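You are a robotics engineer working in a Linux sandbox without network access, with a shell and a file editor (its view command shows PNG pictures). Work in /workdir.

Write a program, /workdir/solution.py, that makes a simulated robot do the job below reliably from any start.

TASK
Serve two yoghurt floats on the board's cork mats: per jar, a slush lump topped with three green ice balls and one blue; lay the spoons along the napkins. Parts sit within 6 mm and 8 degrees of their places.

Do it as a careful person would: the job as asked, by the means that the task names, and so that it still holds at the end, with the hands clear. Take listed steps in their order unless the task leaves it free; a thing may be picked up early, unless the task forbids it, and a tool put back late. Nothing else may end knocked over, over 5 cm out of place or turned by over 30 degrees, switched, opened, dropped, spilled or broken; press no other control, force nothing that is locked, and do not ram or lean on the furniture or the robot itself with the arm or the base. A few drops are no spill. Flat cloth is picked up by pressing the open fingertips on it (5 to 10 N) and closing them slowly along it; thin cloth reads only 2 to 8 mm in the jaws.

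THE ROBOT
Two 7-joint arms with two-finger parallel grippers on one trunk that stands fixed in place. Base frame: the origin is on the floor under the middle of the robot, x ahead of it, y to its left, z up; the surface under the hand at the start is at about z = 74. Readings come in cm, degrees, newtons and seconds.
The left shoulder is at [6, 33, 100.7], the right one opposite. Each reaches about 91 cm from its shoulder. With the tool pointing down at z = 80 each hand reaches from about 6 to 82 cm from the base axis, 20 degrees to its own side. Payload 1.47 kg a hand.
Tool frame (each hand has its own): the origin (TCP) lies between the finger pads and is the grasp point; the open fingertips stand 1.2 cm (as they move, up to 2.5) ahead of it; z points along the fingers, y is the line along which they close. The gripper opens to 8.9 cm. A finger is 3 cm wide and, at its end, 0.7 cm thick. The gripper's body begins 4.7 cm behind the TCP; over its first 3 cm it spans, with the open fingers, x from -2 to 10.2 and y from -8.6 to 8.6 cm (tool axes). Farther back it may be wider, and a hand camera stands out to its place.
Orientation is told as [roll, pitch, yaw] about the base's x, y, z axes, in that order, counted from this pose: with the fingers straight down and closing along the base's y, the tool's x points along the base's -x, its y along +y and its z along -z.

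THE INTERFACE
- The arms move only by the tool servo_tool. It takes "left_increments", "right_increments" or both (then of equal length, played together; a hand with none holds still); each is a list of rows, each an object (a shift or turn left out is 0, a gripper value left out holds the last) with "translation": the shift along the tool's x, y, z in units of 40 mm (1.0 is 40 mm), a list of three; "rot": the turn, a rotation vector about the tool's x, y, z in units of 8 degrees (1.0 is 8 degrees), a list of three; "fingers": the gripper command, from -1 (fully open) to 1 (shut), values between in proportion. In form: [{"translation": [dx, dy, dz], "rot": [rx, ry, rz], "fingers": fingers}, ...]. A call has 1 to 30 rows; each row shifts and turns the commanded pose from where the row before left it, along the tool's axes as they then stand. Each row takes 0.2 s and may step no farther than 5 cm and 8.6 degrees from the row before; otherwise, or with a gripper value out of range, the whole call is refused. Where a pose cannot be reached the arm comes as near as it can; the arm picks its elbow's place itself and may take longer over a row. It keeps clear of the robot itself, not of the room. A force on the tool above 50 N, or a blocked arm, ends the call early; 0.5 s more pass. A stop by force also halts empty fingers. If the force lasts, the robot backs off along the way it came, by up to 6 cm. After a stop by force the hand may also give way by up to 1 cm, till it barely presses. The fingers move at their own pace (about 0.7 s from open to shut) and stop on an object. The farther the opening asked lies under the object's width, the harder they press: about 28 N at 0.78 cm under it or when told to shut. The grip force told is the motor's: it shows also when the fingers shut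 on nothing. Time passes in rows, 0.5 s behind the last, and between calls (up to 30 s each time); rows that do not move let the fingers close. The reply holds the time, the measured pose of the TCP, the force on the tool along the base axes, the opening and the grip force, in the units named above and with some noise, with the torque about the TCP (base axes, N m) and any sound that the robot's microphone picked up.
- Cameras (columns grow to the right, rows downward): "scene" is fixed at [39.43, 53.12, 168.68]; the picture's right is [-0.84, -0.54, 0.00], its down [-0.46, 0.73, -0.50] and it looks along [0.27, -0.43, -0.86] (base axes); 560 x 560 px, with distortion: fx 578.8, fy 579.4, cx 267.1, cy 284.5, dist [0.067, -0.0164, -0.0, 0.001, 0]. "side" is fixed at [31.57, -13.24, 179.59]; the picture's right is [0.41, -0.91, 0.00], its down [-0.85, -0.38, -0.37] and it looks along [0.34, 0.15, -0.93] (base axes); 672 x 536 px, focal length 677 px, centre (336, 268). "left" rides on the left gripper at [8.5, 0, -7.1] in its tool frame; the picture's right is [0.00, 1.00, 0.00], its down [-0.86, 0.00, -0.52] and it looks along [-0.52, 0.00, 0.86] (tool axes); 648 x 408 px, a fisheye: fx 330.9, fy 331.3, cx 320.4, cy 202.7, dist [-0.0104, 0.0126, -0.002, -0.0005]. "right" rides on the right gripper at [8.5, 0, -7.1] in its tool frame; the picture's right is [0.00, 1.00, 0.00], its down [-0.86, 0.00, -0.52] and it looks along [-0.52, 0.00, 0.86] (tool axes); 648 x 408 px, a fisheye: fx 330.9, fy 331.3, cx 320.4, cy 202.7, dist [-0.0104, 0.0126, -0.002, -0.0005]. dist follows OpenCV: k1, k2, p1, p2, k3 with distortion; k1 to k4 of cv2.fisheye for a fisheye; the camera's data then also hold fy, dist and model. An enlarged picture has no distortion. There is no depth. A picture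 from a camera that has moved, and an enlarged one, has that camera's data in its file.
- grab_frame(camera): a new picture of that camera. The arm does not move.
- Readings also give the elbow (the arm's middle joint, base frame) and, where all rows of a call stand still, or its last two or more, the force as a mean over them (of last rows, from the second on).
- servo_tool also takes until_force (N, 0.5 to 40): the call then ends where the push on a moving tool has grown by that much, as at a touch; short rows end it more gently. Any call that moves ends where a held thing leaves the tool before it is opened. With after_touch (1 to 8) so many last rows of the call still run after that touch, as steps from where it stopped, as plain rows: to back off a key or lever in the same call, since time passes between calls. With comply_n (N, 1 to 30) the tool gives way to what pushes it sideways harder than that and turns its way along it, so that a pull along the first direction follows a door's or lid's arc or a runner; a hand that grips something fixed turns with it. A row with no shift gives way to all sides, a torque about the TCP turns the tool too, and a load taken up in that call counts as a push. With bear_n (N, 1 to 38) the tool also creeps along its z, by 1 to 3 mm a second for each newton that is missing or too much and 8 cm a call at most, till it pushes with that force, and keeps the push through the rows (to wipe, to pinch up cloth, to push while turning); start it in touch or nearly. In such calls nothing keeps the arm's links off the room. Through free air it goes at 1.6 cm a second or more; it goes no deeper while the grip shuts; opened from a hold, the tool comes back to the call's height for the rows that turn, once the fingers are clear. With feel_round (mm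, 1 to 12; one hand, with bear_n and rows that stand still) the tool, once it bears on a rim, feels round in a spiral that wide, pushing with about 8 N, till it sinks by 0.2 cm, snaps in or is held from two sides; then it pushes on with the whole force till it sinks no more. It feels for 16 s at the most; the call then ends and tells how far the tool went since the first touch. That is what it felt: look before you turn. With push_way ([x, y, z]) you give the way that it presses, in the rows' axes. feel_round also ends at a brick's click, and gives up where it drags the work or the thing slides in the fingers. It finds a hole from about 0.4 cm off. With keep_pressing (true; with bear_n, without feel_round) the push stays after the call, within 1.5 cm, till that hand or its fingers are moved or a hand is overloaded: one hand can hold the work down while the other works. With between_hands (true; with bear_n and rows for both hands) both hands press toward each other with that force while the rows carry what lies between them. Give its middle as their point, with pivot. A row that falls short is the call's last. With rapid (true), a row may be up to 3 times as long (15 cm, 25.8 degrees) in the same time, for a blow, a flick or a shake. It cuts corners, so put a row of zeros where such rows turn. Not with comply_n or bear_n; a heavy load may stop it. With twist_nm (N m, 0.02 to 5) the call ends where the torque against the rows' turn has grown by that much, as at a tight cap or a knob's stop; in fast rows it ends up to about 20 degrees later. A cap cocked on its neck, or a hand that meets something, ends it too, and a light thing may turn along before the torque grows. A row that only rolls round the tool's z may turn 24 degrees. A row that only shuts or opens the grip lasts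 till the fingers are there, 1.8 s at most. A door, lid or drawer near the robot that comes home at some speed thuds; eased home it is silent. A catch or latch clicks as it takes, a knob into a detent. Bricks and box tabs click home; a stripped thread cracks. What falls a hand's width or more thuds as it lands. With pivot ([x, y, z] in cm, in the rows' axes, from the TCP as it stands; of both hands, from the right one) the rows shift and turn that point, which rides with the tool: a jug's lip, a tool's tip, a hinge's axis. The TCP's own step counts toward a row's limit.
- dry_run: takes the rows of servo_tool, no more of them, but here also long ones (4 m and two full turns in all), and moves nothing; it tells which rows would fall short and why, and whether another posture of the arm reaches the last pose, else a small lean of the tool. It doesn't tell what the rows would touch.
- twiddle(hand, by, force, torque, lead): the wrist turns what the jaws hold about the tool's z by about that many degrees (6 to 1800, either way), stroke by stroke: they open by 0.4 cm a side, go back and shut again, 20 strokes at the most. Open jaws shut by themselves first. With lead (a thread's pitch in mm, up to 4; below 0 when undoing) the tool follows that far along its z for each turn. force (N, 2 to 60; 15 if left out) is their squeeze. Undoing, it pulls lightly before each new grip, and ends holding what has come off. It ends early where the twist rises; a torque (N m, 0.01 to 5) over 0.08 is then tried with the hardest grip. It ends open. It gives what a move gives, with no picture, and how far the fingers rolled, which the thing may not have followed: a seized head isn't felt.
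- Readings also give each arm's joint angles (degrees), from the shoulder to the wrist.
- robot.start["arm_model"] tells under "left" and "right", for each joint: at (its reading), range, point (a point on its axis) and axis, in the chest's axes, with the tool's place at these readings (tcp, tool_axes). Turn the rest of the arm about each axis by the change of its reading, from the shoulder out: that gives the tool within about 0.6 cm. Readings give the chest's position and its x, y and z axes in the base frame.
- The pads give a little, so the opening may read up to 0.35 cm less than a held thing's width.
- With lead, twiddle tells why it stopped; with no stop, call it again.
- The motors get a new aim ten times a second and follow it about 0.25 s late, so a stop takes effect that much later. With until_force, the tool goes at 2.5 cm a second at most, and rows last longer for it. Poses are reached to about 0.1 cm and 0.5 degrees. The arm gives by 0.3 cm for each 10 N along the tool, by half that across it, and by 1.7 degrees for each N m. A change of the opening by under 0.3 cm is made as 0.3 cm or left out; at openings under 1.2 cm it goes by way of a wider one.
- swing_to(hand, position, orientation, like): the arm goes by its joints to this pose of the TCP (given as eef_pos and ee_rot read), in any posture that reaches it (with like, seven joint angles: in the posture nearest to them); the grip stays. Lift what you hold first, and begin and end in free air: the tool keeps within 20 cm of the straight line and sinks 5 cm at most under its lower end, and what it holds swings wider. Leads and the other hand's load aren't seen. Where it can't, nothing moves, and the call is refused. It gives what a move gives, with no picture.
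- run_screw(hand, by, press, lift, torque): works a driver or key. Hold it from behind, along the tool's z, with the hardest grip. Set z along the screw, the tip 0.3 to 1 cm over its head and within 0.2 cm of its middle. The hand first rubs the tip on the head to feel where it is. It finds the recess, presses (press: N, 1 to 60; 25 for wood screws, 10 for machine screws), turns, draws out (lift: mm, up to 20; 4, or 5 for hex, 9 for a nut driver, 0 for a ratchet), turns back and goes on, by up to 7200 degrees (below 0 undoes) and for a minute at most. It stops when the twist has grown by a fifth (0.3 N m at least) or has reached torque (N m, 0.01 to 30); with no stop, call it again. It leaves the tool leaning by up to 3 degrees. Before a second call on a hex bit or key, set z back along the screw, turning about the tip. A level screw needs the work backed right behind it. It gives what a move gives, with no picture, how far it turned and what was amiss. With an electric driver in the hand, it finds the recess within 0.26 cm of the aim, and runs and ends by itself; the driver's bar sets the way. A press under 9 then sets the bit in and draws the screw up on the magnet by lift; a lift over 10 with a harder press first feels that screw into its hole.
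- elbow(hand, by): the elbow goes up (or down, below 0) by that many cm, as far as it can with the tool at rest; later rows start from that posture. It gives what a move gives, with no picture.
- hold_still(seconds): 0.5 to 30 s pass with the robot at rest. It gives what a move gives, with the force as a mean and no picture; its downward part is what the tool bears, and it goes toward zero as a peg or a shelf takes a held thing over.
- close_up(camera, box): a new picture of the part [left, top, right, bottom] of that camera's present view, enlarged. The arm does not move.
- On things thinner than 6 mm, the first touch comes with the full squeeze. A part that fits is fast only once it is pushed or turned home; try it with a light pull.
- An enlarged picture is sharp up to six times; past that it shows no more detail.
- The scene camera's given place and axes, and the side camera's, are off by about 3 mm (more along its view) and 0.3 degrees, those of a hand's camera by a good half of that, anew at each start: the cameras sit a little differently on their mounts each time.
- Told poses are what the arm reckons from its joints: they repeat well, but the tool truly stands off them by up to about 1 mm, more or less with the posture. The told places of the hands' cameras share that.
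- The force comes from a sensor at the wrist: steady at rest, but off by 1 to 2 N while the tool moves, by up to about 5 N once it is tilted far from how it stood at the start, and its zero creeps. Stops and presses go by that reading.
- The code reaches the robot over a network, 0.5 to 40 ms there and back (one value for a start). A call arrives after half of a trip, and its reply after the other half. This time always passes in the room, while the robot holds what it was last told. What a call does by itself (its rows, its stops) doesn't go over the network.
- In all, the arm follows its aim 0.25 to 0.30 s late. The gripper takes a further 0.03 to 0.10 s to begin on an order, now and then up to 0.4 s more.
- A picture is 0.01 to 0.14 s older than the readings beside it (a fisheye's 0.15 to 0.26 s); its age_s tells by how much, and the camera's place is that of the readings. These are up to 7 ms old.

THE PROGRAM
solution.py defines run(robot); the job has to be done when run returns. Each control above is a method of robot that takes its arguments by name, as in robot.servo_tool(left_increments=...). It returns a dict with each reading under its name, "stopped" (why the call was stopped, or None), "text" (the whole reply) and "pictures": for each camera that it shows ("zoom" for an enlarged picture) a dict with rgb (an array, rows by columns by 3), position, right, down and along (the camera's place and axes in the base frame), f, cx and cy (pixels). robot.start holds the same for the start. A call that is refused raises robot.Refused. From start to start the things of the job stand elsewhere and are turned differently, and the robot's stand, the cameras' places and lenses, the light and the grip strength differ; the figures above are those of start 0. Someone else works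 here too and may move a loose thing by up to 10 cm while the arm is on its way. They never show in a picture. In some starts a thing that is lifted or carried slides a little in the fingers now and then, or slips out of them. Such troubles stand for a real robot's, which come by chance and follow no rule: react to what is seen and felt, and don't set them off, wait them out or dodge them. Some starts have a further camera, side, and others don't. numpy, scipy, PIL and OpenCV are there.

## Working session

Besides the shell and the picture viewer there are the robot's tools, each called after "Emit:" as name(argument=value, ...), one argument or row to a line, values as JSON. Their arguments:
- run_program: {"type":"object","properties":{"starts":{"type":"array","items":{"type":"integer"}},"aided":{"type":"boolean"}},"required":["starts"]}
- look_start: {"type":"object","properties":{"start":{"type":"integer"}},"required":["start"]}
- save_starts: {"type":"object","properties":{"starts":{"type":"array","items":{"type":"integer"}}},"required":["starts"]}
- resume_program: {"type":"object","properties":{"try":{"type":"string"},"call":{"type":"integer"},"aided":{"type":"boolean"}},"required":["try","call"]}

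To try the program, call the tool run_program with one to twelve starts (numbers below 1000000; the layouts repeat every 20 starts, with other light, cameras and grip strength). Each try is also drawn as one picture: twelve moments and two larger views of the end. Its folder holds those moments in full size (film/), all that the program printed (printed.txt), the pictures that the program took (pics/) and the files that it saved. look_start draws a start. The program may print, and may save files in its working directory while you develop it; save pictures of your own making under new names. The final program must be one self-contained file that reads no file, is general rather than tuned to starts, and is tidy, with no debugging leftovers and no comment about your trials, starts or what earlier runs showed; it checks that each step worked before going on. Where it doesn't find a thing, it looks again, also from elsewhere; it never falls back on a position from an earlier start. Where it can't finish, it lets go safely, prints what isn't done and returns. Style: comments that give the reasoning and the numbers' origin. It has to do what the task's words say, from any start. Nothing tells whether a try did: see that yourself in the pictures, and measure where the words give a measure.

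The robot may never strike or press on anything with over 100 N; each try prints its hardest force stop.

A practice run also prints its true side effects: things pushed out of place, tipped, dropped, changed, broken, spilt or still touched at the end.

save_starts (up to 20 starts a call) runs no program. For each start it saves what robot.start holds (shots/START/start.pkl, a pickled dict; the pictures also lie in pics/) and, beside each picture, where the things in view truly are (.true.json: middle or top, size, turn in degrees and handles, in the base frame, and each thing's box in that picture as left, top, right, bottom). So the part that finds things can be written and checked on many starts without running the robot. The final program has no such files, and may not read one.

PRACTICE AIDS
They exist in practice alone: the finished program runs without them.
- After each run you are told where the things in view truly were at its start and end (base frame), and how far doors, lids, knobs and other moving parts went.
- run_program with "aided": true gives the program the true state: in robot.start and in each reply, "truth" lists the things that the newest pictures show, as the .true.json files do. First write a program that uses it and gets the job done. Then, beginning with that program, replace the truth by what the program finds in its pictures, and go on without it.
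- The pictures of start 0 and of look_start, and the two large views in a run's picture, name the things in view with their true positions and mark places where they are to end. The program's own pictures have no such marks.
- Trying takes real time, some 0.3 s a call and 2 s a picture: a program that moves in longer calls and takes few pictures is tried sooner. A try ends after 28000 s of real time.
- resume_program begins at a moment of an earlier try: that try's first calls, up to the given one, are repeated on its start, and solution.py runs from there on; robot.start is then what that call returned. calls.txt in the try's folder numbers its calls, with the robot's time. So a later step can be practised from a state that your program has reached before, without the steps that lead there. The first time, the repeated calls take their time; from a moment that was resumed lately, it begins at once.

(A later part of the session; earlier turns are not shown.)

```bash
cd /workdir; cat src/e_plan.py
```

```text
# ---------------------------------------------------------------------------------------------
# What stands on the table, and the choice of hand, hold and way.

ABOVE_RIM = 0.2               # the fingers don't fit into a jar with a load: they stop this high
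BETWEEN_FORKS = -2.8          # v of the one place where a spoon on its rest can be taken
LOW_TOP, REST_TOP = TABLE + 0.9, TABLE + 2.5


@dataclass
class Jaws:
    """Openings for one kind of thing.  Ice and slush dent when they are squeezed by more than
    about 0.2 cm, however little force the motor tells, so they are held by opening, not by force."""
    wide: float               # on the way down to it
    asked: float              # to hold it
    holding: tuple            # what the opening reads with it in the grip
    loose: float              # to let it go


JAWS = {"jar": Jaws(OPEN, 0.0, (6.7, 8.6), OPEN), "lump": Jaws(6.6, 4.52, (4.6, 5.2), 6.6),
        "green": Jaws(4.0, 2.25, (2.0, 2.6), 3.0), "spoon": Jaws(2.6, 0.0, (0.5, 1.4), 2.2)}
JAWS["blue"] = JAWS["green"]


@dataclass
class Goal:
    place: np.ndarray
    jar: Thing = None         # the jar that the thing goes into, if any


@dataclass
class Hold:
    """How the hand stands to a thing."""
    middle: np.ndarray        # the thing's middle in the tool frame
    heading: float            # for a spoon, counted from the spoon's yaw
    tilt: float
    roll: float
    cost: float
    family: tuple             # a thing taken by one hold can be put down by any of its family


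def holds(kind):
    """The holds for a kind of thing.  Tilting adds reach, about 4 cm for each 10 degrees."""
    end = tip(np.mean(JAWS[kind].holding))
    found = []

    def add(on_thing, in_tool, headings, tilt, roll, cost, family):
        axes = tool_axes([0.0, 0.0, 0.0, headings[0], tilt, roll])
        middle = np.array(in_tool) - np.array(on_thing) @ axes
        found.extend(Hold(middle, heading, tilt, roll, cost, family) for heading in headings)

    for tilt in np.arange(-24.0, 49.0, 8.0) if kind == "spoon" else np.arange(0.0, 41.0, 8.0):
        sin, cos = np.sin(np.radians(tilt)), np.cos(np.radians(tilt))
        cost = (tilt / 24.0) ** 2
        if kind == "jar":
            # As near the belly as the rim allows: there is room for 5.55 cm behind the tips.
            below_rim = min(5.1, (5.55 - 3.33 * sin) / cos)
            add((0, 0, HALF[kind] - below_rim), (0, 0, end), HEADINGS, tilt, 0.0, 2 * cost, tilt)
        elif kind == "lump":
            # By its upper half, so that it hangs well into the jar's mouth before it is let go.
            add((0, 0, 0.5 * PAD * sin - 0.1), (0, 0, end), HEADINGS, tilt, 0.0, 2 * cost, tilt)
        elif kind in BALLS:
            # The pads' lowest corners go 0.95 below its middle, or less if it lies in a hollow.
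            for low, extra in ((0.95, 0.0), (0.55, 1.5)):
                depth = min(0.8, (low - PAD * (1.0 - sin) * sin) / cos)
                if depth > 0.3:
                    add((0, 0, 0), (-PAD * sin, 0, end - depth), HEADINGS, tilt, 0.0,
                        cost + extra, None)
        else:
            # By the handle, the pads' lowest corners 0.2 above its underside.  Beside a jar the
            # gripper is too wide, so it has to stand or lean toward one end of the spoon.
            for v, heading, roll in itertools.product((BETWEEN_FORKS, -5.4, -0.2), (90.0, 270.0),
                                                      (0.0, -10.0, 10.0)):
                add((0, v, PAD * abs(sin) - 0.3 + 0.01 * abs(roll)), (0, 0, end), [heading], tilt,
                    roll, 0.5 * cost + 0.15 * abs(roll) + 0.3 * abs(v - BETWEEN_FORKS),
                    (v, heading, tilt, roll))
    return found


class Room:
    """What is known to stand on the table."""

    def __init__(self):
        self.things, self.board, self.card = [], None, None
        self.area = None          # the map's cells in which things can lie
        self.clutter = {}         # the distance from other things, by their height
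        self.blur = 0.0           # of the poses' scores, so that what failed is tried otherwise
        self.chance = np.random.default_rng(0)

    def loose(self, kind):
        return [thing for thing in self.things if thing.kind == kind and not thing.served]

    def map_clutter(self, views, bare):
        """Whatever is neither bare table nor known is the dish or the mould, both 0.9 high, or
        the spoons' wooden rest, whose forks are 2.5 high."""
        taken = ~bare & self.area & (over_box(self.board, BOARD, level(TABLE)) > 1.5)
        wood = taken & (top_view(views, "red", TABLE) > 0.25)
        for thing in self.things:
            # Seen from the side, a thing also hides some of the table beside it.
            distance = thing.beside(level(TABLE)) - {"jar": 3.5, "lump": 1.5}.get(thing.kind, 1.0)
            if thing.kind == "jar":
                wood &= distance > 0.0
            if thing.kind == "jar" or taken[(distance > 0.0) & (distance < 0.8)].mean() < 0.5:
                taken &= distance > 0.0
        self.clutter = {}
        for top, region in ((LOW_TOP, ndimage.binary_closing(taken, iterations=4)),
                            (REST_TOP, wood)):
            region = ndimage.binary_opening(region, np.ones((6, 6)))
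            if region.any():
                self.clutter[top] = CELL * (ndimage.distance_transform_edt(~region) - 1.0)

    def resting(self, kind, place):
        """The place with the height that a thing has when it lies there."""
        def within(top, point):
            return top in self.clutter and self.clutter[top][cells(point)] < 0.0

        point = to_room(place, [0.0, BETWEEN_FORKS if kind == "spoon" else 0.0, 0.0])
        if over_box(self.board, BOARD, point) < 0.0:
            on_mat = min(apart(to_own(self.board, point), (u, 0.0)) for u in MATS) < (
                2.3 if kind in BALLS else 0.8 if kind == "jar" else 0.0)
            floor = BOARD_TOP - MAT_DEPTH * on_mat
        elif kind == "spoon" and within(REST_TOP, point):
            floor = TABLE + 1.6
        else:                                     # the dish's floor and the mould's hollows
            floor = TABLE + 0.45 * (kind != "jar" and within(LOW_TOP, point))
        return np.r_[place[:2], floor + HALF[kind], place[3]]

    def on_rest(self, kind, place):
        return (kind == "spoon" and place[2] > TABLE + 1.3
                and over_box(self.board, BOARD, place[:3]) > 0.0)

    def clearance(self, points, skip=()):
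        """The distance of each point from all but the things (or clutter heights) to skip.
        Heights are known better than outlines, so room above a flat thing counts five times."""
        def over(top):
            return 5.0 * (points[..., 2] - top)

        room = over(-np.inf if TABLE in skip else TABLE)
        if self.board is not None:
            room = np.minimum(room, corner(over_box(self.board, BOARD, points), over(BOARD_TOP)))
        for top, distance in self.clutter.items():
            if top not in skip:
                room = np.minimum(room, corner(distance[cells(points)], over(top)))
        if self.card is not None:
            u, v, z = np.moveaxis(to_own(self.card, points), -1, 0)
            lean = np.radians(CARD_LEAN)
            before = corner(z * np.sin(lean) - u * np.cos(lean), np.abs(v) - CARD_HALF)
            room = np.minimum(room, corner(before, z - CARD_HEIGHT))
        low, high = points.reshape(-1, 3).min(0) - 12.0, points.reshape(-1, 3).max(0) + 12.0
        for thing in self.things:
            if thing in skip or (thing.place[:3] < low).any() or (thing.place[:3] > high).any():
                continue
            above = points[..., 2] - thing.place[2] - HALF[thing.kind]
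            room = np.minimum(room, corner(thing.beside(points), 2.0 * above))
        return room

    def room_at(self, poses, cloud, skip=()):
        """The least clearance of a cloud of tool-frame points at each pose."""
        return self.clearance(carried(poses, cloud), skip).min(1)


def pose_for(arm, kind, hold, goal, middle=None):
    """The pose in which the hand takes or lets go a thing at the goal."""
    heading = hold.heading + (goal.place[3] if kind == "spoon" else 0.0)
    bearing = arm.bearing(goal.place)
    pose = pose_with(goal.place[:3], hold.middle if middle is None else middle,
                     bearing + wrap(heading - bearing), hold.tilt, hold.roll)
    if goal.jar is not None:
        corner_of_pad = tool_axes(pose) @ [-PAD, 0.0, tip(JAWS[kind].asked)]
        pose[2] = goal.jar.place[2] + HALF["jar"] + ABOVE_RIM - corner_of_pad[2]
    return pose


def rate(room, arm, poses, cloud, skip=()):
    """How well each pose suits the arm: 0 at best, -inf if it is out of reach or has no room.
    All obstacles stand on the table, so the way straight down to a free pose is free."""
    slack = np.minimum(arm.slack(poses), arm.slack([raised(pose) for pose in poses]))
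    clear = np.zeros(len(poses))
    if (slack > 0.0).any():
        clear[slack > 0.0] = room.room_at(poses[slack > 0.0], cloud, skip)
    twist = np.abs(poses[:, 3] - arm.bearing(poses))
    score = -(2.0 * np.maximum(1.5 - clear, 0.0) ** 2 + 0.5 * np.maximum(2.0 - slack, 0.0)
              + (twist / 150.0) ** 2)
    return np.where(clear > 0.15, room.chance.normal(score, room.blur), -np.inf)


def ranked(room, arm, thing, goal, choices, middle=None):
    """The best (score, hold) of each family for the thing at the goal."""
    jaws = JAWS[thing.kind]
    skip = [thing] + [other for other in room.things if goal.jar and other.served]
    if room.on_rest(thing.kind, goal.place):
        choices = [hold for hold in choices if hold.family[0] == BETWEEN_FORKS]
        skip.append(REST_TOP)
    poses = np.array([pose_for(arm, thing.kind, hold, goal, middle) for hold in choices])
    cloud = np.vstack(gripper(jaws.wide) + gripper(np.mean(jaws.holding))[0:8:4])
    scores = rate(room, arm, poses, cloud, skip)
    best = {}
    for score, hold in zip(scores - [hold.cost for hold in choices], choices):
        if score > best.get(hold.family, (-np.inf,))[0]:
            best[hold.family] = score, hold
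    return best


@dataclass
class Plan:
    score: float
    arm: Arm
    thing: Thing
    hold: Hold
    goal: Goal


def plan_move(room, arms, things, goal):
    """The best way to bring one of the things to the goal.  If no hand can do it well in one go,
    the plan ends at a free spot of the table from which it can be taken anew."""
    kind = things[0].kind
    choices = holds(kind)

    def options(thing, at):
        return [ranked(room, arm, thing, at, choices) for arm in arms]

    def join(thing, first, last, at):
        plans = [Plan(score + put[family][0], arm, thing, hold, at)
                 for arm, take, put in zip(arms, first, last)
                 for family, (score, hold) in take.items() if family in put]
        return max(plans, key=lambda plan: plan.score, default=Plan(-np.inf, None, thing, None, at))

    takes = {thing: options(thing, Goal(thing.place)) for thing in things}
    puts = options(things[0], goal)
    best = max((join(thing, takes[thing], puts, goal) for thing in things),
               key=lambda plan: plan.score)
    detour = 8.0              # what a second handling costs, in the units of the scores
    if best.score < -detour:
        thing = max(things, key=lambda thing: max(
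            [score for take in takes[thing] for score, _ in take.values()], default=-np.inf))
        for spot in itertools.islice(free_spots(room, thing, goal), 60 if kind == "spoon" else 8):
            there = options(thing, spot)
            first = join(thing, takes[thing], there, spot)
            first.score += join(thing, there, puts, goal).score - detour
            best = max(best, first, key=lambda plan: plan.score)
    return best if np.isfinite(best.score) else None


def free_spots(room, thing, goal):
    """Bare spots where both hands reach, on which the thing can be set down for a moment."""
    points = np.array(list(itertools.product(np.arange(32.0, 70.0, 3.0), np.arange(-24.0, 25.0, 3.0),
                                             [TABLE])))
    spare = room.clearance(points, (TABLE, thing)) - RADIUS[thing.kind]
    spare[~room.area[cells(points)]] = 0.0
    merit = np.minimum(spare, 3.5) - 0.05 * np.hypot(points[:, 0] - 45.0, 2.0 * points[:, 1])
    for k in np.argsort(-merit):
        if spare[k] > 1.0:
            for yaw in np.arange(0.0, 360.0, 30.0) if thing.kind == "spoon" else [0.0]:
                yield Goal(np.r_[points[k, :2], TABLE + HALF[thing.kind], yaw])


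def shifts_within(most, step):
    """A grid of level shifts of at most that length."""
    line = np.arange(-most, most + step / 2, step)
    grid = np.array(list(itertools.product(line, line, [0.0])))
    return grid[np.linalg.norm(grid, axis=1) <= most]


def distances(points, place):
    return np.linalg.norm(points[..., :2] - place[:2], axis=-1)


def drop_point(goal, balls):
    """The goal moved by a little, so that a ball falling there passes the rim and the other
    balls by as much as it can: a graze would send it across the jar."""
    points, radius = goal.place[:3] + shifts_within(0.6, 0.02), RADIUS["green"]
    spare = [MOUTH - 0.1 - radius - distances(points, goal.jar.place)]
    spare += [distances(points, ball.place) - 2.0 * radius for ball in balls]
    best = np.argmax(np.min(spare, 0).clip(max=0.3) - 0.1 * distances(points, goal.place))
    return Goal(np.r_[points[best], goal.place[3]], goal.jar)


def useful_shifts(jar, targets):
    """Shifts that bring the things in a jar nearer to their targets, as (thing, shift), the best
    first.  Balls go round the axis, all the same way, as far as the glass and the others allow."""
    axis, found = jar.place, []
    turns = [direction(axis, thing.place) - direction(axis, target)
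             for thing, target in targets.items()]
    common = direction(np.zeros(2), unit(np.array(turns)).sum(0))
    for (thing, target), most in itertools.product(targets.items(), (0.8, 0.5, 0.3)):
        shifts = shifts_within(most, 0.05)
        points, radius = thing.place[:3] + shifts, apart(target, axis)
        turn = common + wrap(direction(axis, points) - direction(axis, target) - common)
        error = (distances(points, axis) - radius) ** 2 + (radius * np.radians(turn)) ** 2
        length = np.linalg.norm(shifts, axis=1)
        free = (length > 0.12) & (distances(points, axis) < max(AT_WALL, apart(thing.place, axis)) + 0.03)
        for other, part in itertools.product(targets.keys() - {thing}, (0.5, 1.0)):
            touching = min(2.0 * RADIUS[thing.kind], apart(thing.place, other.place))
            free &= distances(thing.place[:3] + part * shifts, other.place) > touching - 0.01
        gain = (error[length.argmin()] - error) * free
        if gain.max() > 0.03:
            found.append((gain.max(), thing, shifts[gain.argmax()]))
    return [(thing, shift) for _, thing, shift in sorted(found, key=lambda item: -item[0])]


def touches(rolls):
    """The ways in which the shut fingertips can rest on a thing, as columns: heading from the
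    bearing, tilt, roll, the touching point's x and y in the tool frame, and how far beside the
    thing's top that is.  Leaning fingers touch with their lowest edge; on a ball also with
    their end face, and then the last number is NaN."""
    found = []
    for turn, tilt, roll in itertools.product(np.arange(-135.0, 136.0, 15.0), np.arange(-16.0, 33.0, 8.0),
                                              np.arange(-24.0, 25.0, 8.0)):
        xs, ys = (-1.2, -0.6, 0.0, 0.6, 1.2), (-0.3, 0.0, 0.3)
        found += itertools.product([turn], [tilt], [roll], [-PAD * np.sign(tilt)] if tilt else xs,
                                   [0.7 * np.sign(roll)] if roll else ys, [0.0] if rolls else (0.0, 0.5, 1.0))
        if rolls and 0.0 < np.hypot(tilt, roll) < 26.0:
            found += itertools.product([turn], [tilt], [roll], xs, ys, [np.nan])
    return np.array(found).T


def plan_stroke(arm, jar, thing, others, by):
    """First and last pose of a stroke that shifts a thing within a jar, with the shut fingertips
    resting on it; None if the fingers don't fit.  A lump is dragged along, while a ball rolls
    and so goes half as far as the fingers."""
    rolls = thing.kind in BALLS
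    turn, tilt, roll, x, y, back = touches(rolls)
    heading, flat, back = arm.bearing(jar.place) + turn, np.isnan(back), np.nan_to_num(back)
    normal = np.where(flat[:, None], -tool_axes(pose_with(0.0, UP, heading, tilt, roll))[..., 2], UP)
    rolled = rolls * (normal[:, 2:] * by - np.outer(normal @ by, UP))
    touch = thing.place[:3] + HALF[thing.kind] * normal - rolled / 2 - back[:, None] * unit(heading)
    first = pose_with(touch, np.c_[x, y, np.full_like(x, tip(0.0))], heading, tilt, roll)
    last = first + np.c_[by + rolled, np.zeros_like(rolled)]
    sideways = np.abs(unit(heading + 90.0) @ by)
    cost = (0.2 * np.abs(x) + (1.0 + flat) * (tilt ** 2 + 2.0 * roll ** 2) / 400.0
            + np.abs(heading - arm.aim[3]) / 180.0
            + back * (0.3 + sideways)             # a drag beside its middle would turn the lump
            + rolls * 2.0 * np.maximum(np.abs(y) + sideways / 2 - 0.4, 0.0))
    slack = np.minimum(arm.slack(first), arm.slack(shifted(last, 5.0 * UP)))
    cost += 0.5 * np.maximum(1.5 - slack, 0.0)
    order = np.flatnonzero((slack > 0.0) & (back * thing.tilt == 0.0))      # a crest is narrow
    order = order[cost[order].argsort()]
    cloud = np.vstack([gripper(0.0)[k] for k in (0, 1, 2, 4, 5, 6)])
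    for part in np.array_split(order, 6):         # the cheapest first: this takes long
        points = np.hstack([carried(first[part], cloud), carried(last[part], cloud)])
        inside = points[..., 2] < jar.place[2] + HALF["jar"] + 0.5
        spare = MOUTH - (distances(points, jar.place) * inside).max(1)
        for ball in others:
            gap = np.linalg.norm(points - ball.place[:3], axis=2).min(1) - RADIUS[ball.kind]
            spare = np.minimum(spare, 2.0 * gap)
        if (spare > 0.15).any():
            best = part[np.argmax(5.0 * np.minimum(spare, 0.45) - cost[part] - 99.0 * (spare <= 0.15))]
            return first[best], last[best]
    return None


def plan_righting(arm, jar, lump):
    """The same for a lump that does not lie flat.  Its crest is drawn toward its underside as far
    as the fingers can go, and downward once it leans: the glass then levers its foot out."""
    leaning = lump.tilt < 90.0
    way = unit(direction(jar.place, lump.place) if leaning else lump.place[3] + 180.0)
    crest = (lump.place[:3] + RADIUS["lump"] * UP
             + way * np.interp(lump.tilt, (45.0, 68.0, 90.0), (0.8, 0.15, -0.4)))
    under_crest = Thing("lump", crest - HALF["lump"] * UP, tilt=lump.tilt)
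    tries = (plan_stroke(arm, jar, under_crest, (), length * (way - 0.3 * leaning * UP))
             for length in np.arange(2.8, 0.3, -0.3))
    return next(filter(None, tries), None)


def route(room, arm, goal, cloud, heights, tilts, skip=()):
    """Waypoints to a pose: up, across and down, as low and as straight as there is room for, and
    on the way tilted by no more than the first of the tilts that the arm's reach allows."""
    start = arm.aim
    across = unit(direction(start, goal) + 90.0)
    ends = itertools.product(*[sorted({max(height, pose[2]) for height in heights})
                               for pose in (start, goal)])
    ways = sorted(itertools.product(tilts, ends, (0.0, -8.0, 8.0, -15.0, 15.0, -24.0, 24.0),
                                    (0.75, 0.5, 0.25)),
                  key=lambda way: (way[0], 0.7 * way[1][0] + 0.3 * way[1][1] + 0.12 * abs(way[2])))
    best = -np.inf, None
    for tilt, (leaving, arriving), aside, part in ways:
        first, last = raised(start, leaving), raised(goal, arriving)
        straight = first + part * (last - first)
        middle = np.minimum(shifted(straight, aside * across), [999.0, 999.0, leaving, 999.0, tilt, 999.0])
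        bent = np.abs(middle - straight).max() > 1.0
        poses = np.vstack([np.linspace(a, b, 3 + int(np.abs(b - a).max() / 2.0))
                           for a, b in ((first, middle), (middle, last))])
        room_left = room.room_at(poses, cloud, skip)
        # Where the way begins or ends in a tight place, it need not be roomier than that.
        margin = min(room_left.min() - min(1.5, room_left[0], room_left[-1]) + 0.2,
                     arm.slack(poses).min() + 0.8)
        if margin > best[0]:
            best = margin, [first, middle, last, goal] if bent else [first, last, goal]
        if margin > 0.0:
            break
    return best[1]
```

```bash
cd /workdir; sed -n 1,330p src/f_job.py
```

```text
# ---------------------------------------------------------------------------------------------
# The job.

# Places of the left camera (x, y, heading, tilt) that between them show the working area; the
# right one takes their mirror images, in an order that keeps the two hands apart.
SURVEY = ((44.0, 38.0, 0.0, 18.0), (69.0, 38.0, 0.0, 26.0), (70.0, 12.0, -10.0, 26.0),
          (45.0, 12.0, -10.0, 18.0))
SURVEY_ORDER = ((0, 0), (1, 1), (2, 1), (1, 2), (0, 3), (3, 0))
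SURVEY_HEIGHT = 111.0
ABOVE = {"jar": 19.0, "spoon": 24.0}      # a camera this far above them has its fingers clear


@dataclass(eq=False)
class Slot:
    """One place of the finished dish, as an offset from the board or from a jar's slot."""
    name: str
    kind: str
    offset: tuple
    jar: "Slot" = None
    waiting: tuple = None     # a ball's offset until its jar is full
    thing: Thing = None

    def goal(self, board, waiting=False):
        jar = self.jar and self.jar.thing
        base = board if jar is None else np.r_[jar.place[:3], board[3]]
        return Goal(np.r_[to_room(base, self.waiting if waiting else self.offset), board[3]], jar)

    def suits(self, thing, board, within):
        """Whether a thing lies that near this place, and a spoon turned by as little."""
        goal = self.goal(board).place
        turned = abs(wrap(thing.place[3] - goal[3])) * (self.kind == "spoon")
        off = max(apart(thing.place, goal), (turned + thing.tilt) / 13.0)
        return thing.kind == self.kind and off < within


def recipe():
    """The slots in the card's order."""
    jars = [Slot(f"jar {n}", "jar", (u, 0.0, HALF["jar"] - MAT_DEPTH)) for n, u in enumerate(MATS, 1)]
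    lumps = [Slot(f"lump in {jar.name}", "lump", (0.0, 0.0, LUMP_IN_JAR), jar) for jar in jars]
    on_lump = [0.0, 0.0, LUMP_IN_JAR + HALF["lump"] + HALF["green"]]
    balls = [Slot(f"{kind} ball in {jar.name}", kind, TOPPING_RADIUS * unit(angle) + on_lump, jar,
                  AT_WALL * unit(waiting) + on_lump)
             for jar in jars for kind, angle, waiting in TOPPING]
    spoons = [Slot(f"spoon {n}", "spoon", ((box[0] + box[1]) / 2, 0.1, HALF["spoon"]))
              for n, box in enumerate(NAPKINS, 1)]
    return jars + lumps + balls + spoons


@dataclass
class Load:
    """A thing in the fingers."""
    arm: Arm
    thing: Thing
    hold: Hold
    middle: np.ndarray        # its middle in the tool frame
    gap: float                # the opening with it there

    def place(self):
        pose = self.arm.aim
        return np.r_[pose[:3] + tool_axes(pose) @ self.middle, pose[3] - self.hold.heading]

    def points(self):
        return to_room(self.place(), skin(self.thing.kind))


class Job:
    def __init__(self, robot):
        self.robot, self.link = robot, Link(robot)
        self.arms = [Arm(self.link, hand) for hand in HANDS]
        self.room, self.slots = Room(), recipe()
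        self.tuning = {}          # for each arm, its camera's shift and colour cast
        self.load = None
        self.strokes = 60         # strokes left to mend with; a lump or a ball takes up to three

    def note(self, *what):
        pass

    # Looking.

    def photo(self, arm):
        arm.settle()
        picture = self.robot.grab_frame(camera=arm.hand)["pictures"][arm.hand]
        return View(picture, arm.aim, arm.gap)

    def look(self, arm):
        return self.photo(arm).calibrate(*self.tuning[arm])

    def sweep(self):
        """Views of the whole table; the first sweep also calibrates the cameras."""
        photos = {arm: {} for arm in self.arms}
        for arm in self.arms:
            if arm.askew():
                self.park(arm)
        for pair in SURVEY_ORDER:
            ways = {}
            for arm, k in zip(self.arms, pair):
                x, y, heading, tilt = SURVEY[k]
                side = SIDE[arm.hand]
                pose = pose_with([x, side * y, SURVEY_HEIGHT], CAMERA, side * heading, tilt)
                ways[arm] = arm.steps([pose], 4.0)
            if self.link.play(ways):
                raise Trouble("an arm was stopped while looking the table over")
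            for arm, k in zip(self.arms, pair):
                if k not in photos[arm]:
                    photos[arm][k] = self.photo(arm)
        views = []
        for arm in self.arms:
            own = list(photos[arm].values())
            if arm not in self.tuning:
                shift = fit(own, finger_outline, [0.0] * 3, [0.5] * 3, [0.3] * 3).place
                self.tuning[arm] = shift, table_cast(own)
            views += [view.calibrate(*self.tuning[arm]) for view in own]
        return views

    def hide_jars(self, view):
        for thing in self.room.things:
            if thing.kind == "jar" and thing.served:
                view.hide(to_room(thing.place, skin("jar")))

    def survey(self):
        """Note anew where everything lies that is not served yet."""
        room, views = self.room, self.sweep()
        bare, room.area = bare_table(views)
        room.card = find_card(views, room.area)
        if room.card is not None:
            room.area &= over_box(room.card, (0.0, 99.0, -CARD_HALF, CARD_HALF), level(TABLE)) > 1.0
        for view in views:
            hide_card(view, room.card)
            self.hide_jars(view)
        yaws = np.arange(0.0, 360.0, 6.0) if room.board is None else (
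            room.board[3] + np.arange(-48.0, 49.0, 6.0))
        board = find_board(views, room.area, yaws)
        if board is None:
            raise Trouble("the board is not in view")
        room.board = board
        known = {kind: [thing.place for thing in room.loose(kind)] for kind in KINDS}
        room.things = [thing for thing in room.things if thing.served]
        for kind in KINDS:
            count = sum(slot.kind == kind for slot in self.missing())
            if count:
                places = [place for place in find(views, kind, room.area, known=known[kind])
                          if all(apart(place, thing.place) > 1.5 for thing in room.things if thing.served)]
                room.things += [Thing(kind, place) for place in places[:count]]
        room.map_clutter(views, bare)
        for thing in room.things:
            if not thing.served:
                thing.place = room.resting(thing.kind, thing.place)
                for slot in self.missing():
                    if slot.jar is None and slot.suits(thing, board, 0.7):
                        slot.thing, thing.served = thing, True

    def overlook(self, arm, point, height, heading=None):
        """A view straight down on a point, from at least that far above it."""
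        heading = arm.aim[3] if heading is None else heading
        options = np.array(list(itertools.product(np.arange(-180.0, 181.0, 15.0),
                                                  (16.0, 24.0, 32.0, 40.0), (0.0, 2.0, 4.0))))
        poses = np.array([pose_with(point + [0.0, 0.0, height + higher], CAMERA, heading + turn, tilt)
                          for turn, tilt, higher in options])
        gap = None if self.load else OPEN
        scores = rate(self.room, arm, poses, *self.bulk(arm, gap))
        scores -= np.abs(options - [0.0, 16.0, 0.0]) @ [0.02, 0.02, 0.1]
        if not np.isfinite(scores.max()):
            raise Trouble("no view from above can be reached")
        self.travel(arm, poses[scores.argmax()], gap)
        return self.look(arm)

    def look_past_jars(self, arm, thing):
        """A view of a thing, or None if too much of it is seen through a served jar."""
        view, points = self.look(arm), to_room(thing.place, skin(thing.kind))[None]
        shown = view.sample("light", points)[1].sum()
        self.hide_jars(view)
        return view if view.sample("light", points)[1].sum() > 0.7 * shown else None

    def check_load(self, stopped=None):
        """Make sure that the load is still held as it was taken."""
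        load = self.load
        kind, gap = load.thing.kind, load.arm.gap
        low, high = JAWS[kind].holding
        if "left the tool" in (stopped or "") or not low < gap < high:
            self.load = None
            raise Trouble(f"the {kind} is not in the fingers")
        slide = 4.0 * (load.gap - gap)        # a jar narrows by 0.25 cm for each cm of its height
        if kind == "jar" and slide > 1.0:
            load.middle -= slide * UP @ tool_axes(load.arm.aim)
            load.gap = gap
            raise Trouble("the jar slid down in the fingers")

    def carries_jar(self):
        return self.load is not None and self.load.thing.kind == "jar"

    # Moving.

    def bulk(self, arm, gap=None):
        """The hand with its load as tool-frame points, and the things that are part of it."""
        cloud = np.vstack(gripper(arm.gap if gap is None else gap))
        if self.load is None:
            return cloud, ()
        held = (self.load.points() - arm.aim[:3]) @ tool_axes(arm.aim)
        return np.vstack([cloud, held]), (self.load.thing,)

    def go(self, arm, *way, step=4.0, gap=None):
        """Move through free air, and make sure of having arrived with the load."""
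        poses = arm.steps(way, step)
        # A jar that slips is caught again by its neck, and that ends no call.  It goes in legs of
        # two rows, so that it is not dragged far before the opening shows it.
        leg = 2 if self.carries_jar() else len(poses)
        for first in range(0, len(poses), leg):
            stopped = arm.play(poses[first:first + leg], gap)
            if self.load:
                self.check_load(stopped)
            if stopped:
                break
        if stopped or np.linalg.norm(arm.measured()[:3] - way[-1][:3]) > 1.5:
            raise Trouble(f"the {arm.hand} arm did not arrive: {stopped}")

    def go_round(self, arm, pose, gap=None):
        """Go to a pose by a way that keeps clear of everything."""
        # Tilted further at mid range, the tool lines up with the forearm and the wrist flips.
        upright = apart(arm.aim, pose) > 12.0 and not self.carries_jar()
        tilts = (24.0, 90.0) if upright else (90.0,)
        heights, step = (TRAVEL, TRAVEL + 5.0), 4.0
        if self.load:
            # Low and slowly: what slips out from under 4 cm stays upright, and a ball that is
            # lost at 10 cm/s rolls less than 5 cm.  A jar needs room to slide unnoticed.
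            hanging = arm.aim[2] - self.load.points()[:, 2].min() + 0.7 * self.carries_jar()
            heights, step = hanging + BOARD_TOP + np.array([0.9, 2.3, 4.3, 10.3, 14.0]), 2.0
        cloud, skip = self.bulk(arm, gap)
        first, *way = route(self.room, arm, pose, cloud, heights, tilts, skip)
        if first[2] > arm.aim[2] + 0.1:
            self.go(arm, first, step=step / 2)
        self.go(arm, *way, step=step, gap=gap)

    def travel(self, arm, pose, gap=None):
        """The same, with a second try in the arm's best posture.  A swing would spill a jar."""
        try:
            self.go_round(arm, pose, gap)
        except OutOfReach:
            if self.carries_jar():
                raise
            arm.rise(arm.home[2])
            arm.swing_home()
            self.go_round(arm, pose, gap)

    def park(self, arm):
        """Stand aside, high and on the arm's own side."""
        if np.abs(arm.aim - arm.home).max() > 2.0:
            self.travel(arm, arm.home, OPEN)
        if arm.askew():
            arm.swing_home()

    def make_ready(self, arm):
        """Leave the table to this arm, in a posture from which it reaches all of its range."""
        for other in self.arms:
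            if other is not arm or arm.askew():
                self.park(other)

    def nearest_arm(self, place):
        return min(self.arms, key=lambda arm: apart(arm.shoulder, place))

    # Taking and putting.

    def take(self, plan):
        arm, thing, kind = plan.arm, plan.thing, plan.thing.kind
        jaws = JAWS[kind]

        def grasp():
            return pose_for(arm, kind, plan.hold, Goal(thing.place))

        def sighted(views):
            found = refit(views, kind, thing.place)
            if found is None:
                raise Trouble(f"the {kind} is not where it was")
            return self.room.resting(kind, found.place)

        far = None
        if kind != "jar":         # only from straight above does a rim show evenly all round
            self.travel(arm, raised(grasp()), OPEN)
            far = self.look_past_jars(arm, thing)
        far = far or self.overlook(arm, thing.place[:3], ABOVE["jar"], grasp()[3])
        thing.place = sighted([far])
        # A second look, with the fingertips just above it, is as late as a look can be.
        above = {"jar": 7.0, "spoon": 5.0}.get(kind, 3.5)
        self.travel(arm, shifted(grasp(), [0.0, 0.0, above]), max(jaws.wide, 5.0))
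        near = self.look_past_jars(arm, thing)
        if near:
            place = sighted([near])
            if apart(place, thing.place) > 0.5:
                thing.place = place
            elif kind != "jar":
                thing.place = sighted([far, near])
        pose = grasp()
        self.go(arm, shifted(pose, [0.0, 0.0, above - 0.7]), gap=jaws.wide)
        if arm.feel(pose, 4.0, 0.3):
            if arm.aim[2] > pose[2] + 0.45:
                raise Trouble(f"the fingers met something on the way down to the {kind}")
            arm.move(shifted(arm.aim, [0.0, 0.0, 0.3]))
        arm.grip(jaws.asked)
        arm.settle()
        middle = (thing.place[:3] - arm.aim[:3]) @ tool_axes(arm.aim)
        middle[1] = 0.0           # the jaws centre it
        self.load = Load(arm, thing, plan.hold, middle, arm.gap)
        self.check_load()

    def put_pose(self, goal):
        """The best pose for the load at the goal."""
        load = self.load
        kind, family = load.thing.kind, load.hold.family
        choices = [hold for hold in holds(kind) if hold.family == family]
        best = ranked(self.room, load.arm, load.thing, goal, choices, load.middle)
        if not best:
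            raise Trouble(f"the {kind} can't be brought to its place")
        return pose_for(load.arm, kind, best[family][1], goal, load.middle)

    def release(self):
        arm, thing = self.load.arm, self.load.thing
        thing.place, self.load = self.load.place(), None
        arm.grip(JAWS[thing.kind].loose)
        self.go(arm, shifted(arm.aim, [0.0, 0.0, 6.5 if thing.kind == "jar" else 3.0]), step=1.5)

    def set_down(self, pose):
        """Lower the load till it stands, and let it go."""
        arm, kind = self.load.arm, self.load.thing.kind
        near = shifted(pose, [0.0, 0.0, 0.9])
        met = arm.feel(near, 4.0, 0.4)
        if not met:
            arm.trim(near)
            met = arm.feel(shifted(pose, [0.0, 0.0, -0.6]), 2.0, 0.1)
        self.note("down", met, arm.aim - pose)
```

```bash
cd /workdir; sed -n 330,600p src/f_job.py; cat dev/wrap.py dev/inject.py dev/x_spoon.py dev/t5.py dev/d2.py
```

```text
        self.note("down", met, arm.aim - pose)
        if met and arm.aim[2] > pose[2] + 1.5:
            raise Trouble(f"the {kind} met something on the way down")
        self.release()

    def put_on_table(self, goal):
        pose = self.put_pose(goal)
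        self.travel(self.load.arm, shifted(pose, [0.0, 0.0, 2.0]))
        self.set_down(pose)

    def put_on_board(self, slot):
        arm = self.load.arm
        pose = self.put_pose(slot.goal(self.room.board))
        self.travel(arm, shifted(pose, [0.0, 0.0, 2.0]))
        view = self.look(arm)
        view.hide(self.load.points())
        self.sight_board(view)
        self.set_down(pose)

    def put_in_jar(self, slot):
        load, room, jar = self.load, self.room, slot.jar.thing
        arm = load.arm
        view = self.overlook(arm, jar.place[:3], ABOVE["jar"], self.put_pose(slot.goal(room.board))[3])
        slide = slide_of(view, slot.kind, load.middle)
        self.note("inhand", load.middle, slide, slide_of.last.agree)
        if slide is None and slot.kind in BALLS:      # round a ball the jaws read as when empty
            raise Trouble(f"the {slot.kind} does not show between the fingers")
        if slide and abs(slide) > 0.3:                # less than that is the measure's scatter
            load.middle[2] += slide
        view.hide(load.points())
        self.sight_jar(view, jar)
        goal = slot.goal(room.board)
        if slot.kind in BALLS:
            goal = drop_point(goal, self.balls_in(slot.jar))
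        pose = self.put_pose(goal)
        above = shifted(pose, [0.0, 0.0, 2.5 if slot.kind == "lump" else 0.8])
        self.go(arm, raised(above, min(arm.aim[2], TRAVEL)), above, step=2.0)
        if arm.feel(pose, 3.0, 0.2):
            self.note("touch", arm.aim - pose)
            pose[2] = arm.aim[2] + 0.1
        arm.trim(pose)
        self.note("aim", load.place()[:3] - jar.place[:3], goal.place[:2] - jar.place[:2], [round(apart(o.thing.place, load.place()), 2) for o in self.within(slot.jar)[1:] if o.thing])
        self.release()

    # Checking and mending.

    def within(self, jar_slot):
        """The slots of a jar, the lump's first."""
        return [slot for slot in self.slots if slot.jar is jar_slot]

    def balls_in(self, jar_slot):
        return [slot.thing for slot in self.within(jar_slot)[1:] if slot.thing]

    def sight_board(self, view):
        """The board's place as a near view shows it, which is twice as exact as the survey's."""
        self.hide_jars(view)
        board = fit_board([view], self.room.board, 0.6)
        self.note("board", board.place - self.room.board, board.agree, board.cover)
        if board.cover < 0.2:     # a jar in the hand can hide nearly all of it
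            return self.room.board
        if board.agree < 0.5 or apart(board.place, self.room.board) > 0.9:
            raise Trouble("the board is not where it was")
        return board.place

    def sight_jar(self, view, jar):
        rim = fit([view], outline_of("jar"), jar.place, (1.0, 1.0, 0.0, 0.0), (2.0, 2.0, 0.02, 0.04))
        self.note("rim", (rim.place - jar.place)[:2], rim.agree, rim.cover)
        if rim.agree < 0.6:
            raise Trouble("a jar is not where it was")
        jar.place[:2] = rim.place[:2]

    def check_on_board(self, arm, slot, within):
        """Look at a served jar or spoon.  If it is not that near its place, it is loose again."""
        room, thing = self.room, slot.thing
        view = self.overlook(arm, slot.goal(room.board).place[:3], ABOVE[slot.kind])
        found = refit([view], slot.kind, slot.goal(room.board).place, 1.0)
        if found is None:
            slot.thing, thing.served = None, False
            raise Trouble(f"the {slot.kind} is not where it was put")
        thing.place = room.resting(slot.kind, found.place)
        room.board = self.sight_board(view)       # in one picture, the camera's errors cancel
        self.note("check", slot.name, thing.place - slot.goal(room.board).place)
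        if not slot.suits(thing, room.board, within):
            slot.thing, thing.served = None, False

    def look_into(self, arm, jar_slot, heading):
        """The balls in a jar, by kind; while there are none, its lump."""
        jar = jar_slot.thing
        view = self.overlook(arm, jar.place[:3], ABOVE["jar"], heading)
        self.sight_jar(view, jar)
        mouth = np.hypot(MAP_X - jar.place[0], MAP_Y - jar.place[1]) < MOUTH - 0.5
        floor = jar.place[2] + LUMP_IN_JAR + HALF["lump"]
        seen = {kind: [Thing(kind, np.r_[place[:2], floor + HALF[kind], 0.0], True)
                       for place in find([view], kind, mouth, floor)] for kind in BALLS}
        if not any(seen.values()):
            seen["lump"] = find_sunk_lump(view, jar.place, self.within(jar_slot)[0].thing)
        return seen

    def take_stock(self, arm, jar_slot):
        """See what lies in a jar, and match it to the jar's slots."""
        room, jar, within = self.room, jar_slot.thing, self.within(jar_slot)
        known = [slot.kind for slot in within if slot.thing]
        for turn in (0.0, 90.0):      # if something seems to be gone, another side may show it
            seen = self.look_into(arm, jar_slot, arm.aim[3] + turn * np.sign(arm.bearing(jar.place) - arm.aim[3]))
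            if all(len(things) >= known.count(kind) for kind, things in seen.items()):
                break
        # Balls can't pass one another, so they are matched in their order from the blue one on.
        blue_goal = within[-1].goal(room.board).place
        blue = seen["blue"][0].place if seen["blue"] else blue_goal

        def after(first, place):
            return (direction(jar.place, place) - direction(jar.place, first)) % 360.0

        for kind, things in seen.items():
            slots = [slot for slot in within if slot.kind == kind]
            misfit = [[(after(blue, thing.place) - after(blue_goal, slot.goal(room.board).place)) ** 2
                       for thing in things] for slot in slots]
            for slot in slots:
                slot.thing = None
            for i, j in zip(*optimize.linear_sum_assignment(misfit)):
                slots[i].thing = things[j]
        self.note("stock", *[(slot.thing.place - jar.place)[:2] for slot in within if slot.thing], "off", *[round(apart(slot.thing.place, slot.goal(room.board).place), 2) for slot in within if slot.thing], [(slot.thing.place[3], slot.thing.tilt) for slot in within[:1] if slot.thing and slot.thing.tilt])

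    def stroke(self, arm, kind, first, last):
        """Rest the shut fingertips lightly on what lies under the first pose, and draw them on."""
        self.travel(arm, raised(first), 0.0)
        self.go(arm, shifted(first, [0.0, 0.0, 4.0 if kind == "lump" else 2.5]), step=2.0)
        near = shifted(first, [0.0, 0.0, 0.5])
        met = arm.feel(near, 2.5, 0.2)
        if not met:
            arm.trim(near)
            met = arm.feel(shifted(first, [0.0, 0.0, -0.6]), 1.5, 0.07)
        f0 = np.array(arm.read("contact_force")); z0 = arm.aim[2] - first[2]
        if met:
            # The stop leaves the fingers barely touching; each 0.1 cm deeper adds some 1.5 N.
            arm.move(shifted(arm.aim, [0.0, 0.0, -0.15 if kind == "lump" else -0.07]))
            f1 = np.array(arm.read("contact_force"))
            arm.feel(arm.aim + last - first, 5.0, 0.1)
            self.note("stroke", first[3:], (last - first)[:3], z0, f0[2], f1[2], np.array(arm.read("contact_force")))
        else:
            self.note("no stroke", met, z0, f0)
        arm.rise(TRAVEL)

    def next_stroke(self, arm, jar_slot):
        """The stroke that does a jar most good, or None.  Till the last ball is in, the others
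        belong against the glass, to leave room for those that are still to fall."""
        (lump, *tops), balls = self.within(jar_slot), self.balls_in(jar_slot)
        waiting = 0 < len(balls) < len(tops)
        targets = {slot.thing: slot.goal(self.room.board, waiting).place
                   for slot in (tops if balls else [lump]) if slot.thing}
        close = 0.2 if waiting else 0.3 if balls else 0.25
        jar = jar_slot.thing
        if lump.thing and lump.thing.tilt:
            poses = plan_righting(arm, jar, lump.thing)
            self.note("topple", poses)
            return poses and ("lump", *poses)
        if any(apart(thing.place, target) > close for thing, target in targets.items()):
            for thing, by in useful_shifts(jar_slot.thing, targets):
                poses = plan_stroke(arm, jar_slot.thing, thing, set(balls) - {thing}, by)
                if poses is not None:
                    return thing.kind, *poses
            self.note("stuck")
        return None

    def tend(self, arm, jar_slot):
        """Look into a jar and shift what lies amiss, stroke by stroke."""
        if apart(arm.shoulder, jar_slot.thing.place) > 73.0:      # it would have to lean much
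            arm = self.nearest_arm(jar_slot.thing.place)
        self.make_ready(arm)
        self.take_stock(arm, jar_slot)
        for _ in range(min(self.strokes, 20)):
            stroke = self.next_stroke(arm, jar_slot)
            if stroke is None:
                break
            self.strokes -= 1
            self.stroke(arm, *stroke)
            self.take_stock(arm, jar_slot)

    def review(self):
        """Look at all that is served: it may have been moved, or something has fallen in."""
        for slot in self.slots:
            if slot.thing and slot.jar is None:
                arm = self.nearest_arm(slot.thing.place)
                self.make_ready(arm)
                self.check_on_board(arm, slot, 0.5)
                if slot.kind == "jar" and slot.thing:
                    self.tend(arm, slot)

    # The steps.

    def serve(self, slot):
        """One attempt at a slot, or at the first leg of it."""
        room = self.room
        things, goal = room.loose(slot.kind), slot.goal(room.board)
        if not things:
            raise Trouble(f"no {slot.kind} is in view")
        if slot.jar and any(other.thing and other.thing.tilt for other in self.within(slot.jar)):
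            raise Trouble(f"the lump in {slot.jar.name} does not lie flat")
        in_the_way = [thing for thing in things if apart(thing.place, goal.place) < 4.0]
        plan = plan_move(room, self.arms, in_the_way or things, goal)
        if plan is None:
            raise Trouble(f"no {slot.kind} can be reached")
        self.note("plan", slot.name, plan.arm.hand, plan.thing.place, plan.hold.family, plan.hold.heading, plan.hold.tilt, plan.score)
        self.make_ready(plan.arm)
        if plan.goal is goal and slot.jar is None:        # the hand's own errors then cancel
            room.board = self.sight_board(self.overlook(plan.arm, goal.place[:3], ABOVE[slot.kind]))
        self.take(plan)
        if plan.goal is not goal:
            self.put_on_table(plan.goal)
        elif slot.jar is None:
            self.put_on_board(slot)
            slot.thing, plan.thing.served = plan.thing, True
            self.check_on_board(plan.arm, slot, 0.35)
        else:
            self.put_in_jar(slot)
            slot.thing = plan.thing
            room.things.remove(plan.thing)
            lacking = len(self.missing())
            self.tend(plan.arm, slot.jar)
            if len(self.missing()) > lacking:
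                raise Trouble(f"the {slot.kind} did not land in the jar")

    def clear_hands(self):
        """Put a load back where it came from, or else straight down, and raise the open hands."""
        for _ in range(2):
            with contextlib.suppress(Trouble):
                if self.load:
                    self.put_on_table(Goal(self.load.thing.place))
        if self.load:
            arm = self.load.arm
            arm.feel(shifted(arm.aim, [0.0, 0.0, TABLE - arm.aim[2]]), 3.0, 0.3)
            self.release()
        for arm in self.arms:
            arm.sync()
            if 0.3 < arm.gap and arm.aim[2] < TRAVEL - 1.0:
                arm.grip(min(arm.gap + 1.0, OPEN))
            arm.rise(TRAVEL + 5.0)
            arm.grip(OPEN)

    def missing(self):
        return [slot for slot in self.slots if slot.thing is None]

    def run(self):
        attempts, failures = 48, 0        # 14 things, some of them handled twice
        for _ in range(16):
            try:
                self.clear_hands()
                self.survey()
                self.review()
                while self.missing() and attempts:
                    attempts -= 1
                    self.serve(self.missing()[0])
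                    self.room.blur = failures = 0
                self.review()
                if not (self.missing() and attempts):
                    break
            except (Trouble, self.robot.Refused) as trouble:
                print(f"Looking again: {trouble}.")
                self.room.blur = min(0.4 * failures, 1.0)
                failures += 1
        with contextlib.suppress(Trouble, self.robot.Refused):
            self.clear_hands()
            for arm in self.arms:
                self.park(arm)
        names = [slot.name for slot in self.slots
                 if not (slot.thing and slot.suits(slot.thing, self.room.board, 0.55))]
        print("Not done: " + ", ".join(names) if names else "Both floats are served.")


def run(robot):
    Job(robot).run()


# dev wrapper
import json, time, traceback
np.set_printoptions(precision=2, suppress=True, linewidth=200)
LOG = []
NOTES = open('notes.txt', 'w')
_init = Trouble.__init__
def _noted(self, *a):
    _init(self, *a)
    if not isinstance(self, OutOfReach): print('TROUBLE', *a, file=NOTES)
Trouble.__init__ = _noted
class DevJob(Job):
    def photo(self, arm):
        arm.settle()
        d = self.robot.grab_frame(camera=arm.hand)
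        import inspect
        fr = [f.function for f in inspect.stack()[1:5]]
        LOG.append(dict(hand=arm.hand, pose=arm.aim.tolist(), gap=arm.gap, truth=d.get('truth'), by=fr, t=d.get('time_s'),
                        tuning=[np.array(a).tolist() for a in self.tuning[arm]] if arm in self.tuning else None,
                        load=self.load and [self.load.thing.kind, self.load.middle.tolist(), self.load.hold.heading],
                        board=None if self.room.board is None else self.room.board.tolist(),
                        slots=[None if s.thing is None else s.thing.place.tolist() for s in self.slots]))
        return View(d["pictures"][arm.hand], arm.aim, arm.gap)
    def note(self, *what):
        print(f"[{len(LOG)} t{self.link.reading['time_s']:.0f}]", *[round(float(w), 2) if isinstance(w, (float, np.floating)) else tuple(map(float, w)) if isinstance(w, tuple) and np.ndim(w[0]) == 0 else w for w in what], file=NOTES, flush=True)
    def survey(self):
        super().survey()
        self.note("survey", self.room.board, [sum(t.kind == k for t in self.room.things) for k in KINDS])
    def take(self, plan):
        super().take(plan)
        self.note("took", plan.thing.place, self.load.middle, plan.arm.gap, plan.arm.read("grip_force"))
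    def release(self):
        a = self.load.arm
        self.note("release", a.aim, a.gap, a.read("grip_force"), np.array(a.read("contact_force")))
        super().release()
    def clear_hands(self):
        self.note("clear", *[a.gap for a in self.arms], self.link.reading.get("text", "")[:0])
        super().clear_hands()
_servo = Link.play
def servo(self, rows, gap=None, **o):
    try: st = _servo(self, rows, gap, **o)
    except OutOfReach:
        print("   short:", *[f'{a.hand} {w[-1].round()} {a.aim.round()} {np.round(a.read("joint angles"))} {a.slack(w[-1]):.1f}' for a, w in rows.items()], [v[-70:] for k, v in self.reading.items() if "out of reach" in k], file=NOTES)
        raise
    snd = [l for l in self.reading["text"].splitlines() if "sound" in l.lower() or "heard" in l.lower()]
    if (st and "until_force" not in o) or snd: print("   servo:", st, snd, self.reading["time_s"], file=NOTES)
    return st
Link.play = servo
_swing = Arm.swing_home
def swing(self):
    print("   swing", self.hand, self.aim, self.read("joint angles"), file=NOTES); _swing(self)
Arm.swing_home = swing
def run(robot):
    try:
        DevJob(robot).run()
    except Exception:
        traceback.print_exc(file=NOTES); print('CRASH', traceback.format_exc()[-300:])
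    json.dump(LOG, open('log.json', 'w'))

# dev: let go of a load on purpose, some rows after it was taken
RNG=None;FUSE=[None];CHANCE={}
_play2=Link.play
def play2(self,ways,gap=None,**o):
    if FUSE[0] is None or JOB.load is None or o or len(ways)>1: return _play2(self,ways,gap,**o)
    (arm,poses),=ways.items()
    if FUSE[0]+3>len(poses):
        FUSE[0]=max(FUSE[0]-len(poses),0);return _play2(self,ways,gap,**o)
    k=FUSE[0];FUSE[0]=None
    if k>26: _play2(self,{arm:poses[:k-26]});poses=poses[k-26:];k=26
    rows=arm.rows(poses[:k+3]);rows[k]['fingers']=float(np.clip(1-2*(arm.gap+1.3)/OPEN,-1,1))
    self.reading=self.robot.servo_tool(**{arm.hand+'_increments':rows});arm.sync()
    JOB.note('INJECT',JOB.load.thing.kind,JOB.load.place())
    return 'the held thing left the tool'
Link.play=play2
_take2=DevJob.take
def take2(self,plan):
    global JOB,RNG
    JOB=self;FUSE[0]=None
    if RNG is None: RNG=np.random.default_rng(int(abs(self.room.board[0])*1e4)%100000)
    _take2(self,plan)
    if RNG.random()<CHANCE.get(plan.thing.kind,0): FUSE[0]=int(RNG.choice([RNG.integers(2,12),RNG.integers(2,30)]))
DevJob.take=take2
_rel2=DevJob.release
def rel2(self): FUSE[0]=None;_rel2(self)
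DevJob.release=rel2

def run(robot):
  try:
    job=DevJob(robot);job.clear_hands();job.survey();room=job.room
    CHANCE['spoon']=1.
    spoons=room.loose('spoon')
    for slot in job.slots[-2:]:
        try:
            plan=plan_move(room,job.arms,spoons,slot.goal(room.board));spoons.remove(plan.thing)
            job.make_ready(plan.arm);job.take(plan)
            job.travel(plan.arm,shifted(job.put_pose(plan.goal),[0,0,2.]))
            job.set_down(job.put_pose(plan.goal))
        except (Trouble,robot.Refused): pass
        job.load=None;job.clear_hands()
    job.survey()
    T={}
    for l in LOG[-8:]:
        for t in l['truth']:
            if t['name']=='float spoon': T[tuple(t['centre'])]=t
    for t in T.values():
        job.note('SPOON',t['centre'],t['yaw'],t['tilt'])
        p=np.array(t['centre']);arm=job.nearest_arm(p);job.make_ready(arm)
        try:
            job.overlook(arm,p,20.,arm.bearing(p))
            for side in (0.,180.):
                job.overlook(arm,p+9*unit(t['yaw']+side),16.,arm.bearing(p))
        except Trouble: pass
    job.clear_hands()
  except Exception: print('CRASH', traceback.format_exc()[-500:])
  json.dump(LOG, open('log.json', 'w'))
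from d2 import *
from t3 import spoon_axes
from multiprocessing import Pool
def one(run):
    log=getlog(run);out=[]
    i=max(k for k,l in enumerate(log) if 'sweep' in l['by'])-7
    views=[view(l) for l in log[i:i+8]]
    bare,area=S.bare_table(views);card=S.find_card(views,area)
    area&=S.over_box(card,(0,99,-21,21),S.level(74.))>1
    for v in views: S.hide_card(v,card)
    t0=time.time();P=S.find(views,'spoon',area);dt=time.time()-t0
    T={tuple(t['centre']):t for l in log[i:i+8] for t in l['truth'] if t['name']=='float spoon'}
    for t in T.values():
        p=min(P,key=lambda p:S.apart(p,t['centre'])) if P else np.zeros(4)
        s=f"{run[-7:]} n{len(P)} {dt:.0f}s tilt {t['tilt']} z {t['centre'][2]} err {p[:3]-t['centre']} yaw {p[3]:.0f}/{t['yaw']:.0f}"
        for l in log[i+8:]:
            v=view(l)
            if S.apart(v.eye,t['centre'])<.6:
                f=S.refit([v],'spoon',p,1.)
                s+=' | None' if f is None else f" | {f.place[:3]-t['centre']} roll {f.roll} {f.agree:.2f} {f.weakest:.2f} up {S.hollow_up(v,f.place)}"
        out.append(s)
    return out
if __name__=='__main__':
    for o in Pool(2).imap(one,sorted(glob.glob('/workdir/runs/038*'))): print('\n'.join(o))
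from data import *
import lib as S,time
from mont import mont
np.set_printoptions(precision=2,suppress=True,linewidth=220)
NAME={'glass jar':'jar','slush lump':'lump','green ice ball':'green','blue ice ball':'blue','float spoon':'spoon','serving board':'board'}
def getlog(run):
    run=run if run.startswith('/') else '/workdir/runs/'+run
    log=json.load(open(run+'/log.json'))
    fs=sorted(f for f in glob.glob(run+'/pics/*.png') if not os.path.basename(f).startswith('000'))
    fs.sort(key=lambda f:int(os.path.basename(f).split('_')[0]))
    if len(fs)==len(log)+1: fs=fs[1:]
    assert len(fs)==len(log),(run,len(fs),len(log))
    tun={}
    for l,f in zip(log,fs):
        l['file']=f
        if l['tuning']: tun[l['hand']]=l['tuning']
    for l in log: l['tuning']=tun.get(l['hand'])
    return log
def view(l,cal=True):
    v=S.View(load(l['file']),np.array(l['pose']),l['gap'])
    return v.calibrate(*map(np.array,l['tuning'])) if cal else v
def sweep(log,i=0):
    out=[]
    for h in S.HANDS:
        vs=[view(l,False) for l in log[i:i+8] if l['hand']==h]
        f=S.fit(vs,S.finger_outline,[0,0,0],[.5,.5,.5],[.3,.3,.3]);c=S.table_cast(vs)
        out+=[v.calibrate(f.place,c) for v in vs]
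    return out
def truths(l,kind): return [np.r_[t['centre'],t['yaw']] for t in l['truth'] or [] if NAME.get(t['name'])==kind]
def crop(v,p,r,size=300):
    c=v.project(np.array(p[:3],float));k=r*v.picture['f']/np.linalg.norm(v.eye-p[:3]);s=size/(2*k)
    M=np.array([[s,0,size/2-s*c[0]],[0,s,size/2-s*c[1]]])
    im=cv2.warpAffine(np.asarray(v.picture['rgb'])[...,::-1].copy(),M,(size,size),flags=cv2.INTER_CUBIC)
    def draw(edges,col=(0,0,255)):
        for e in edges:
            for q in v.project(e.points)[::2]: cv2.circle(im,tuple(np.rint(M@np.r_[q,1]).astype(int)),1,col,-1)
    return im,draw
```

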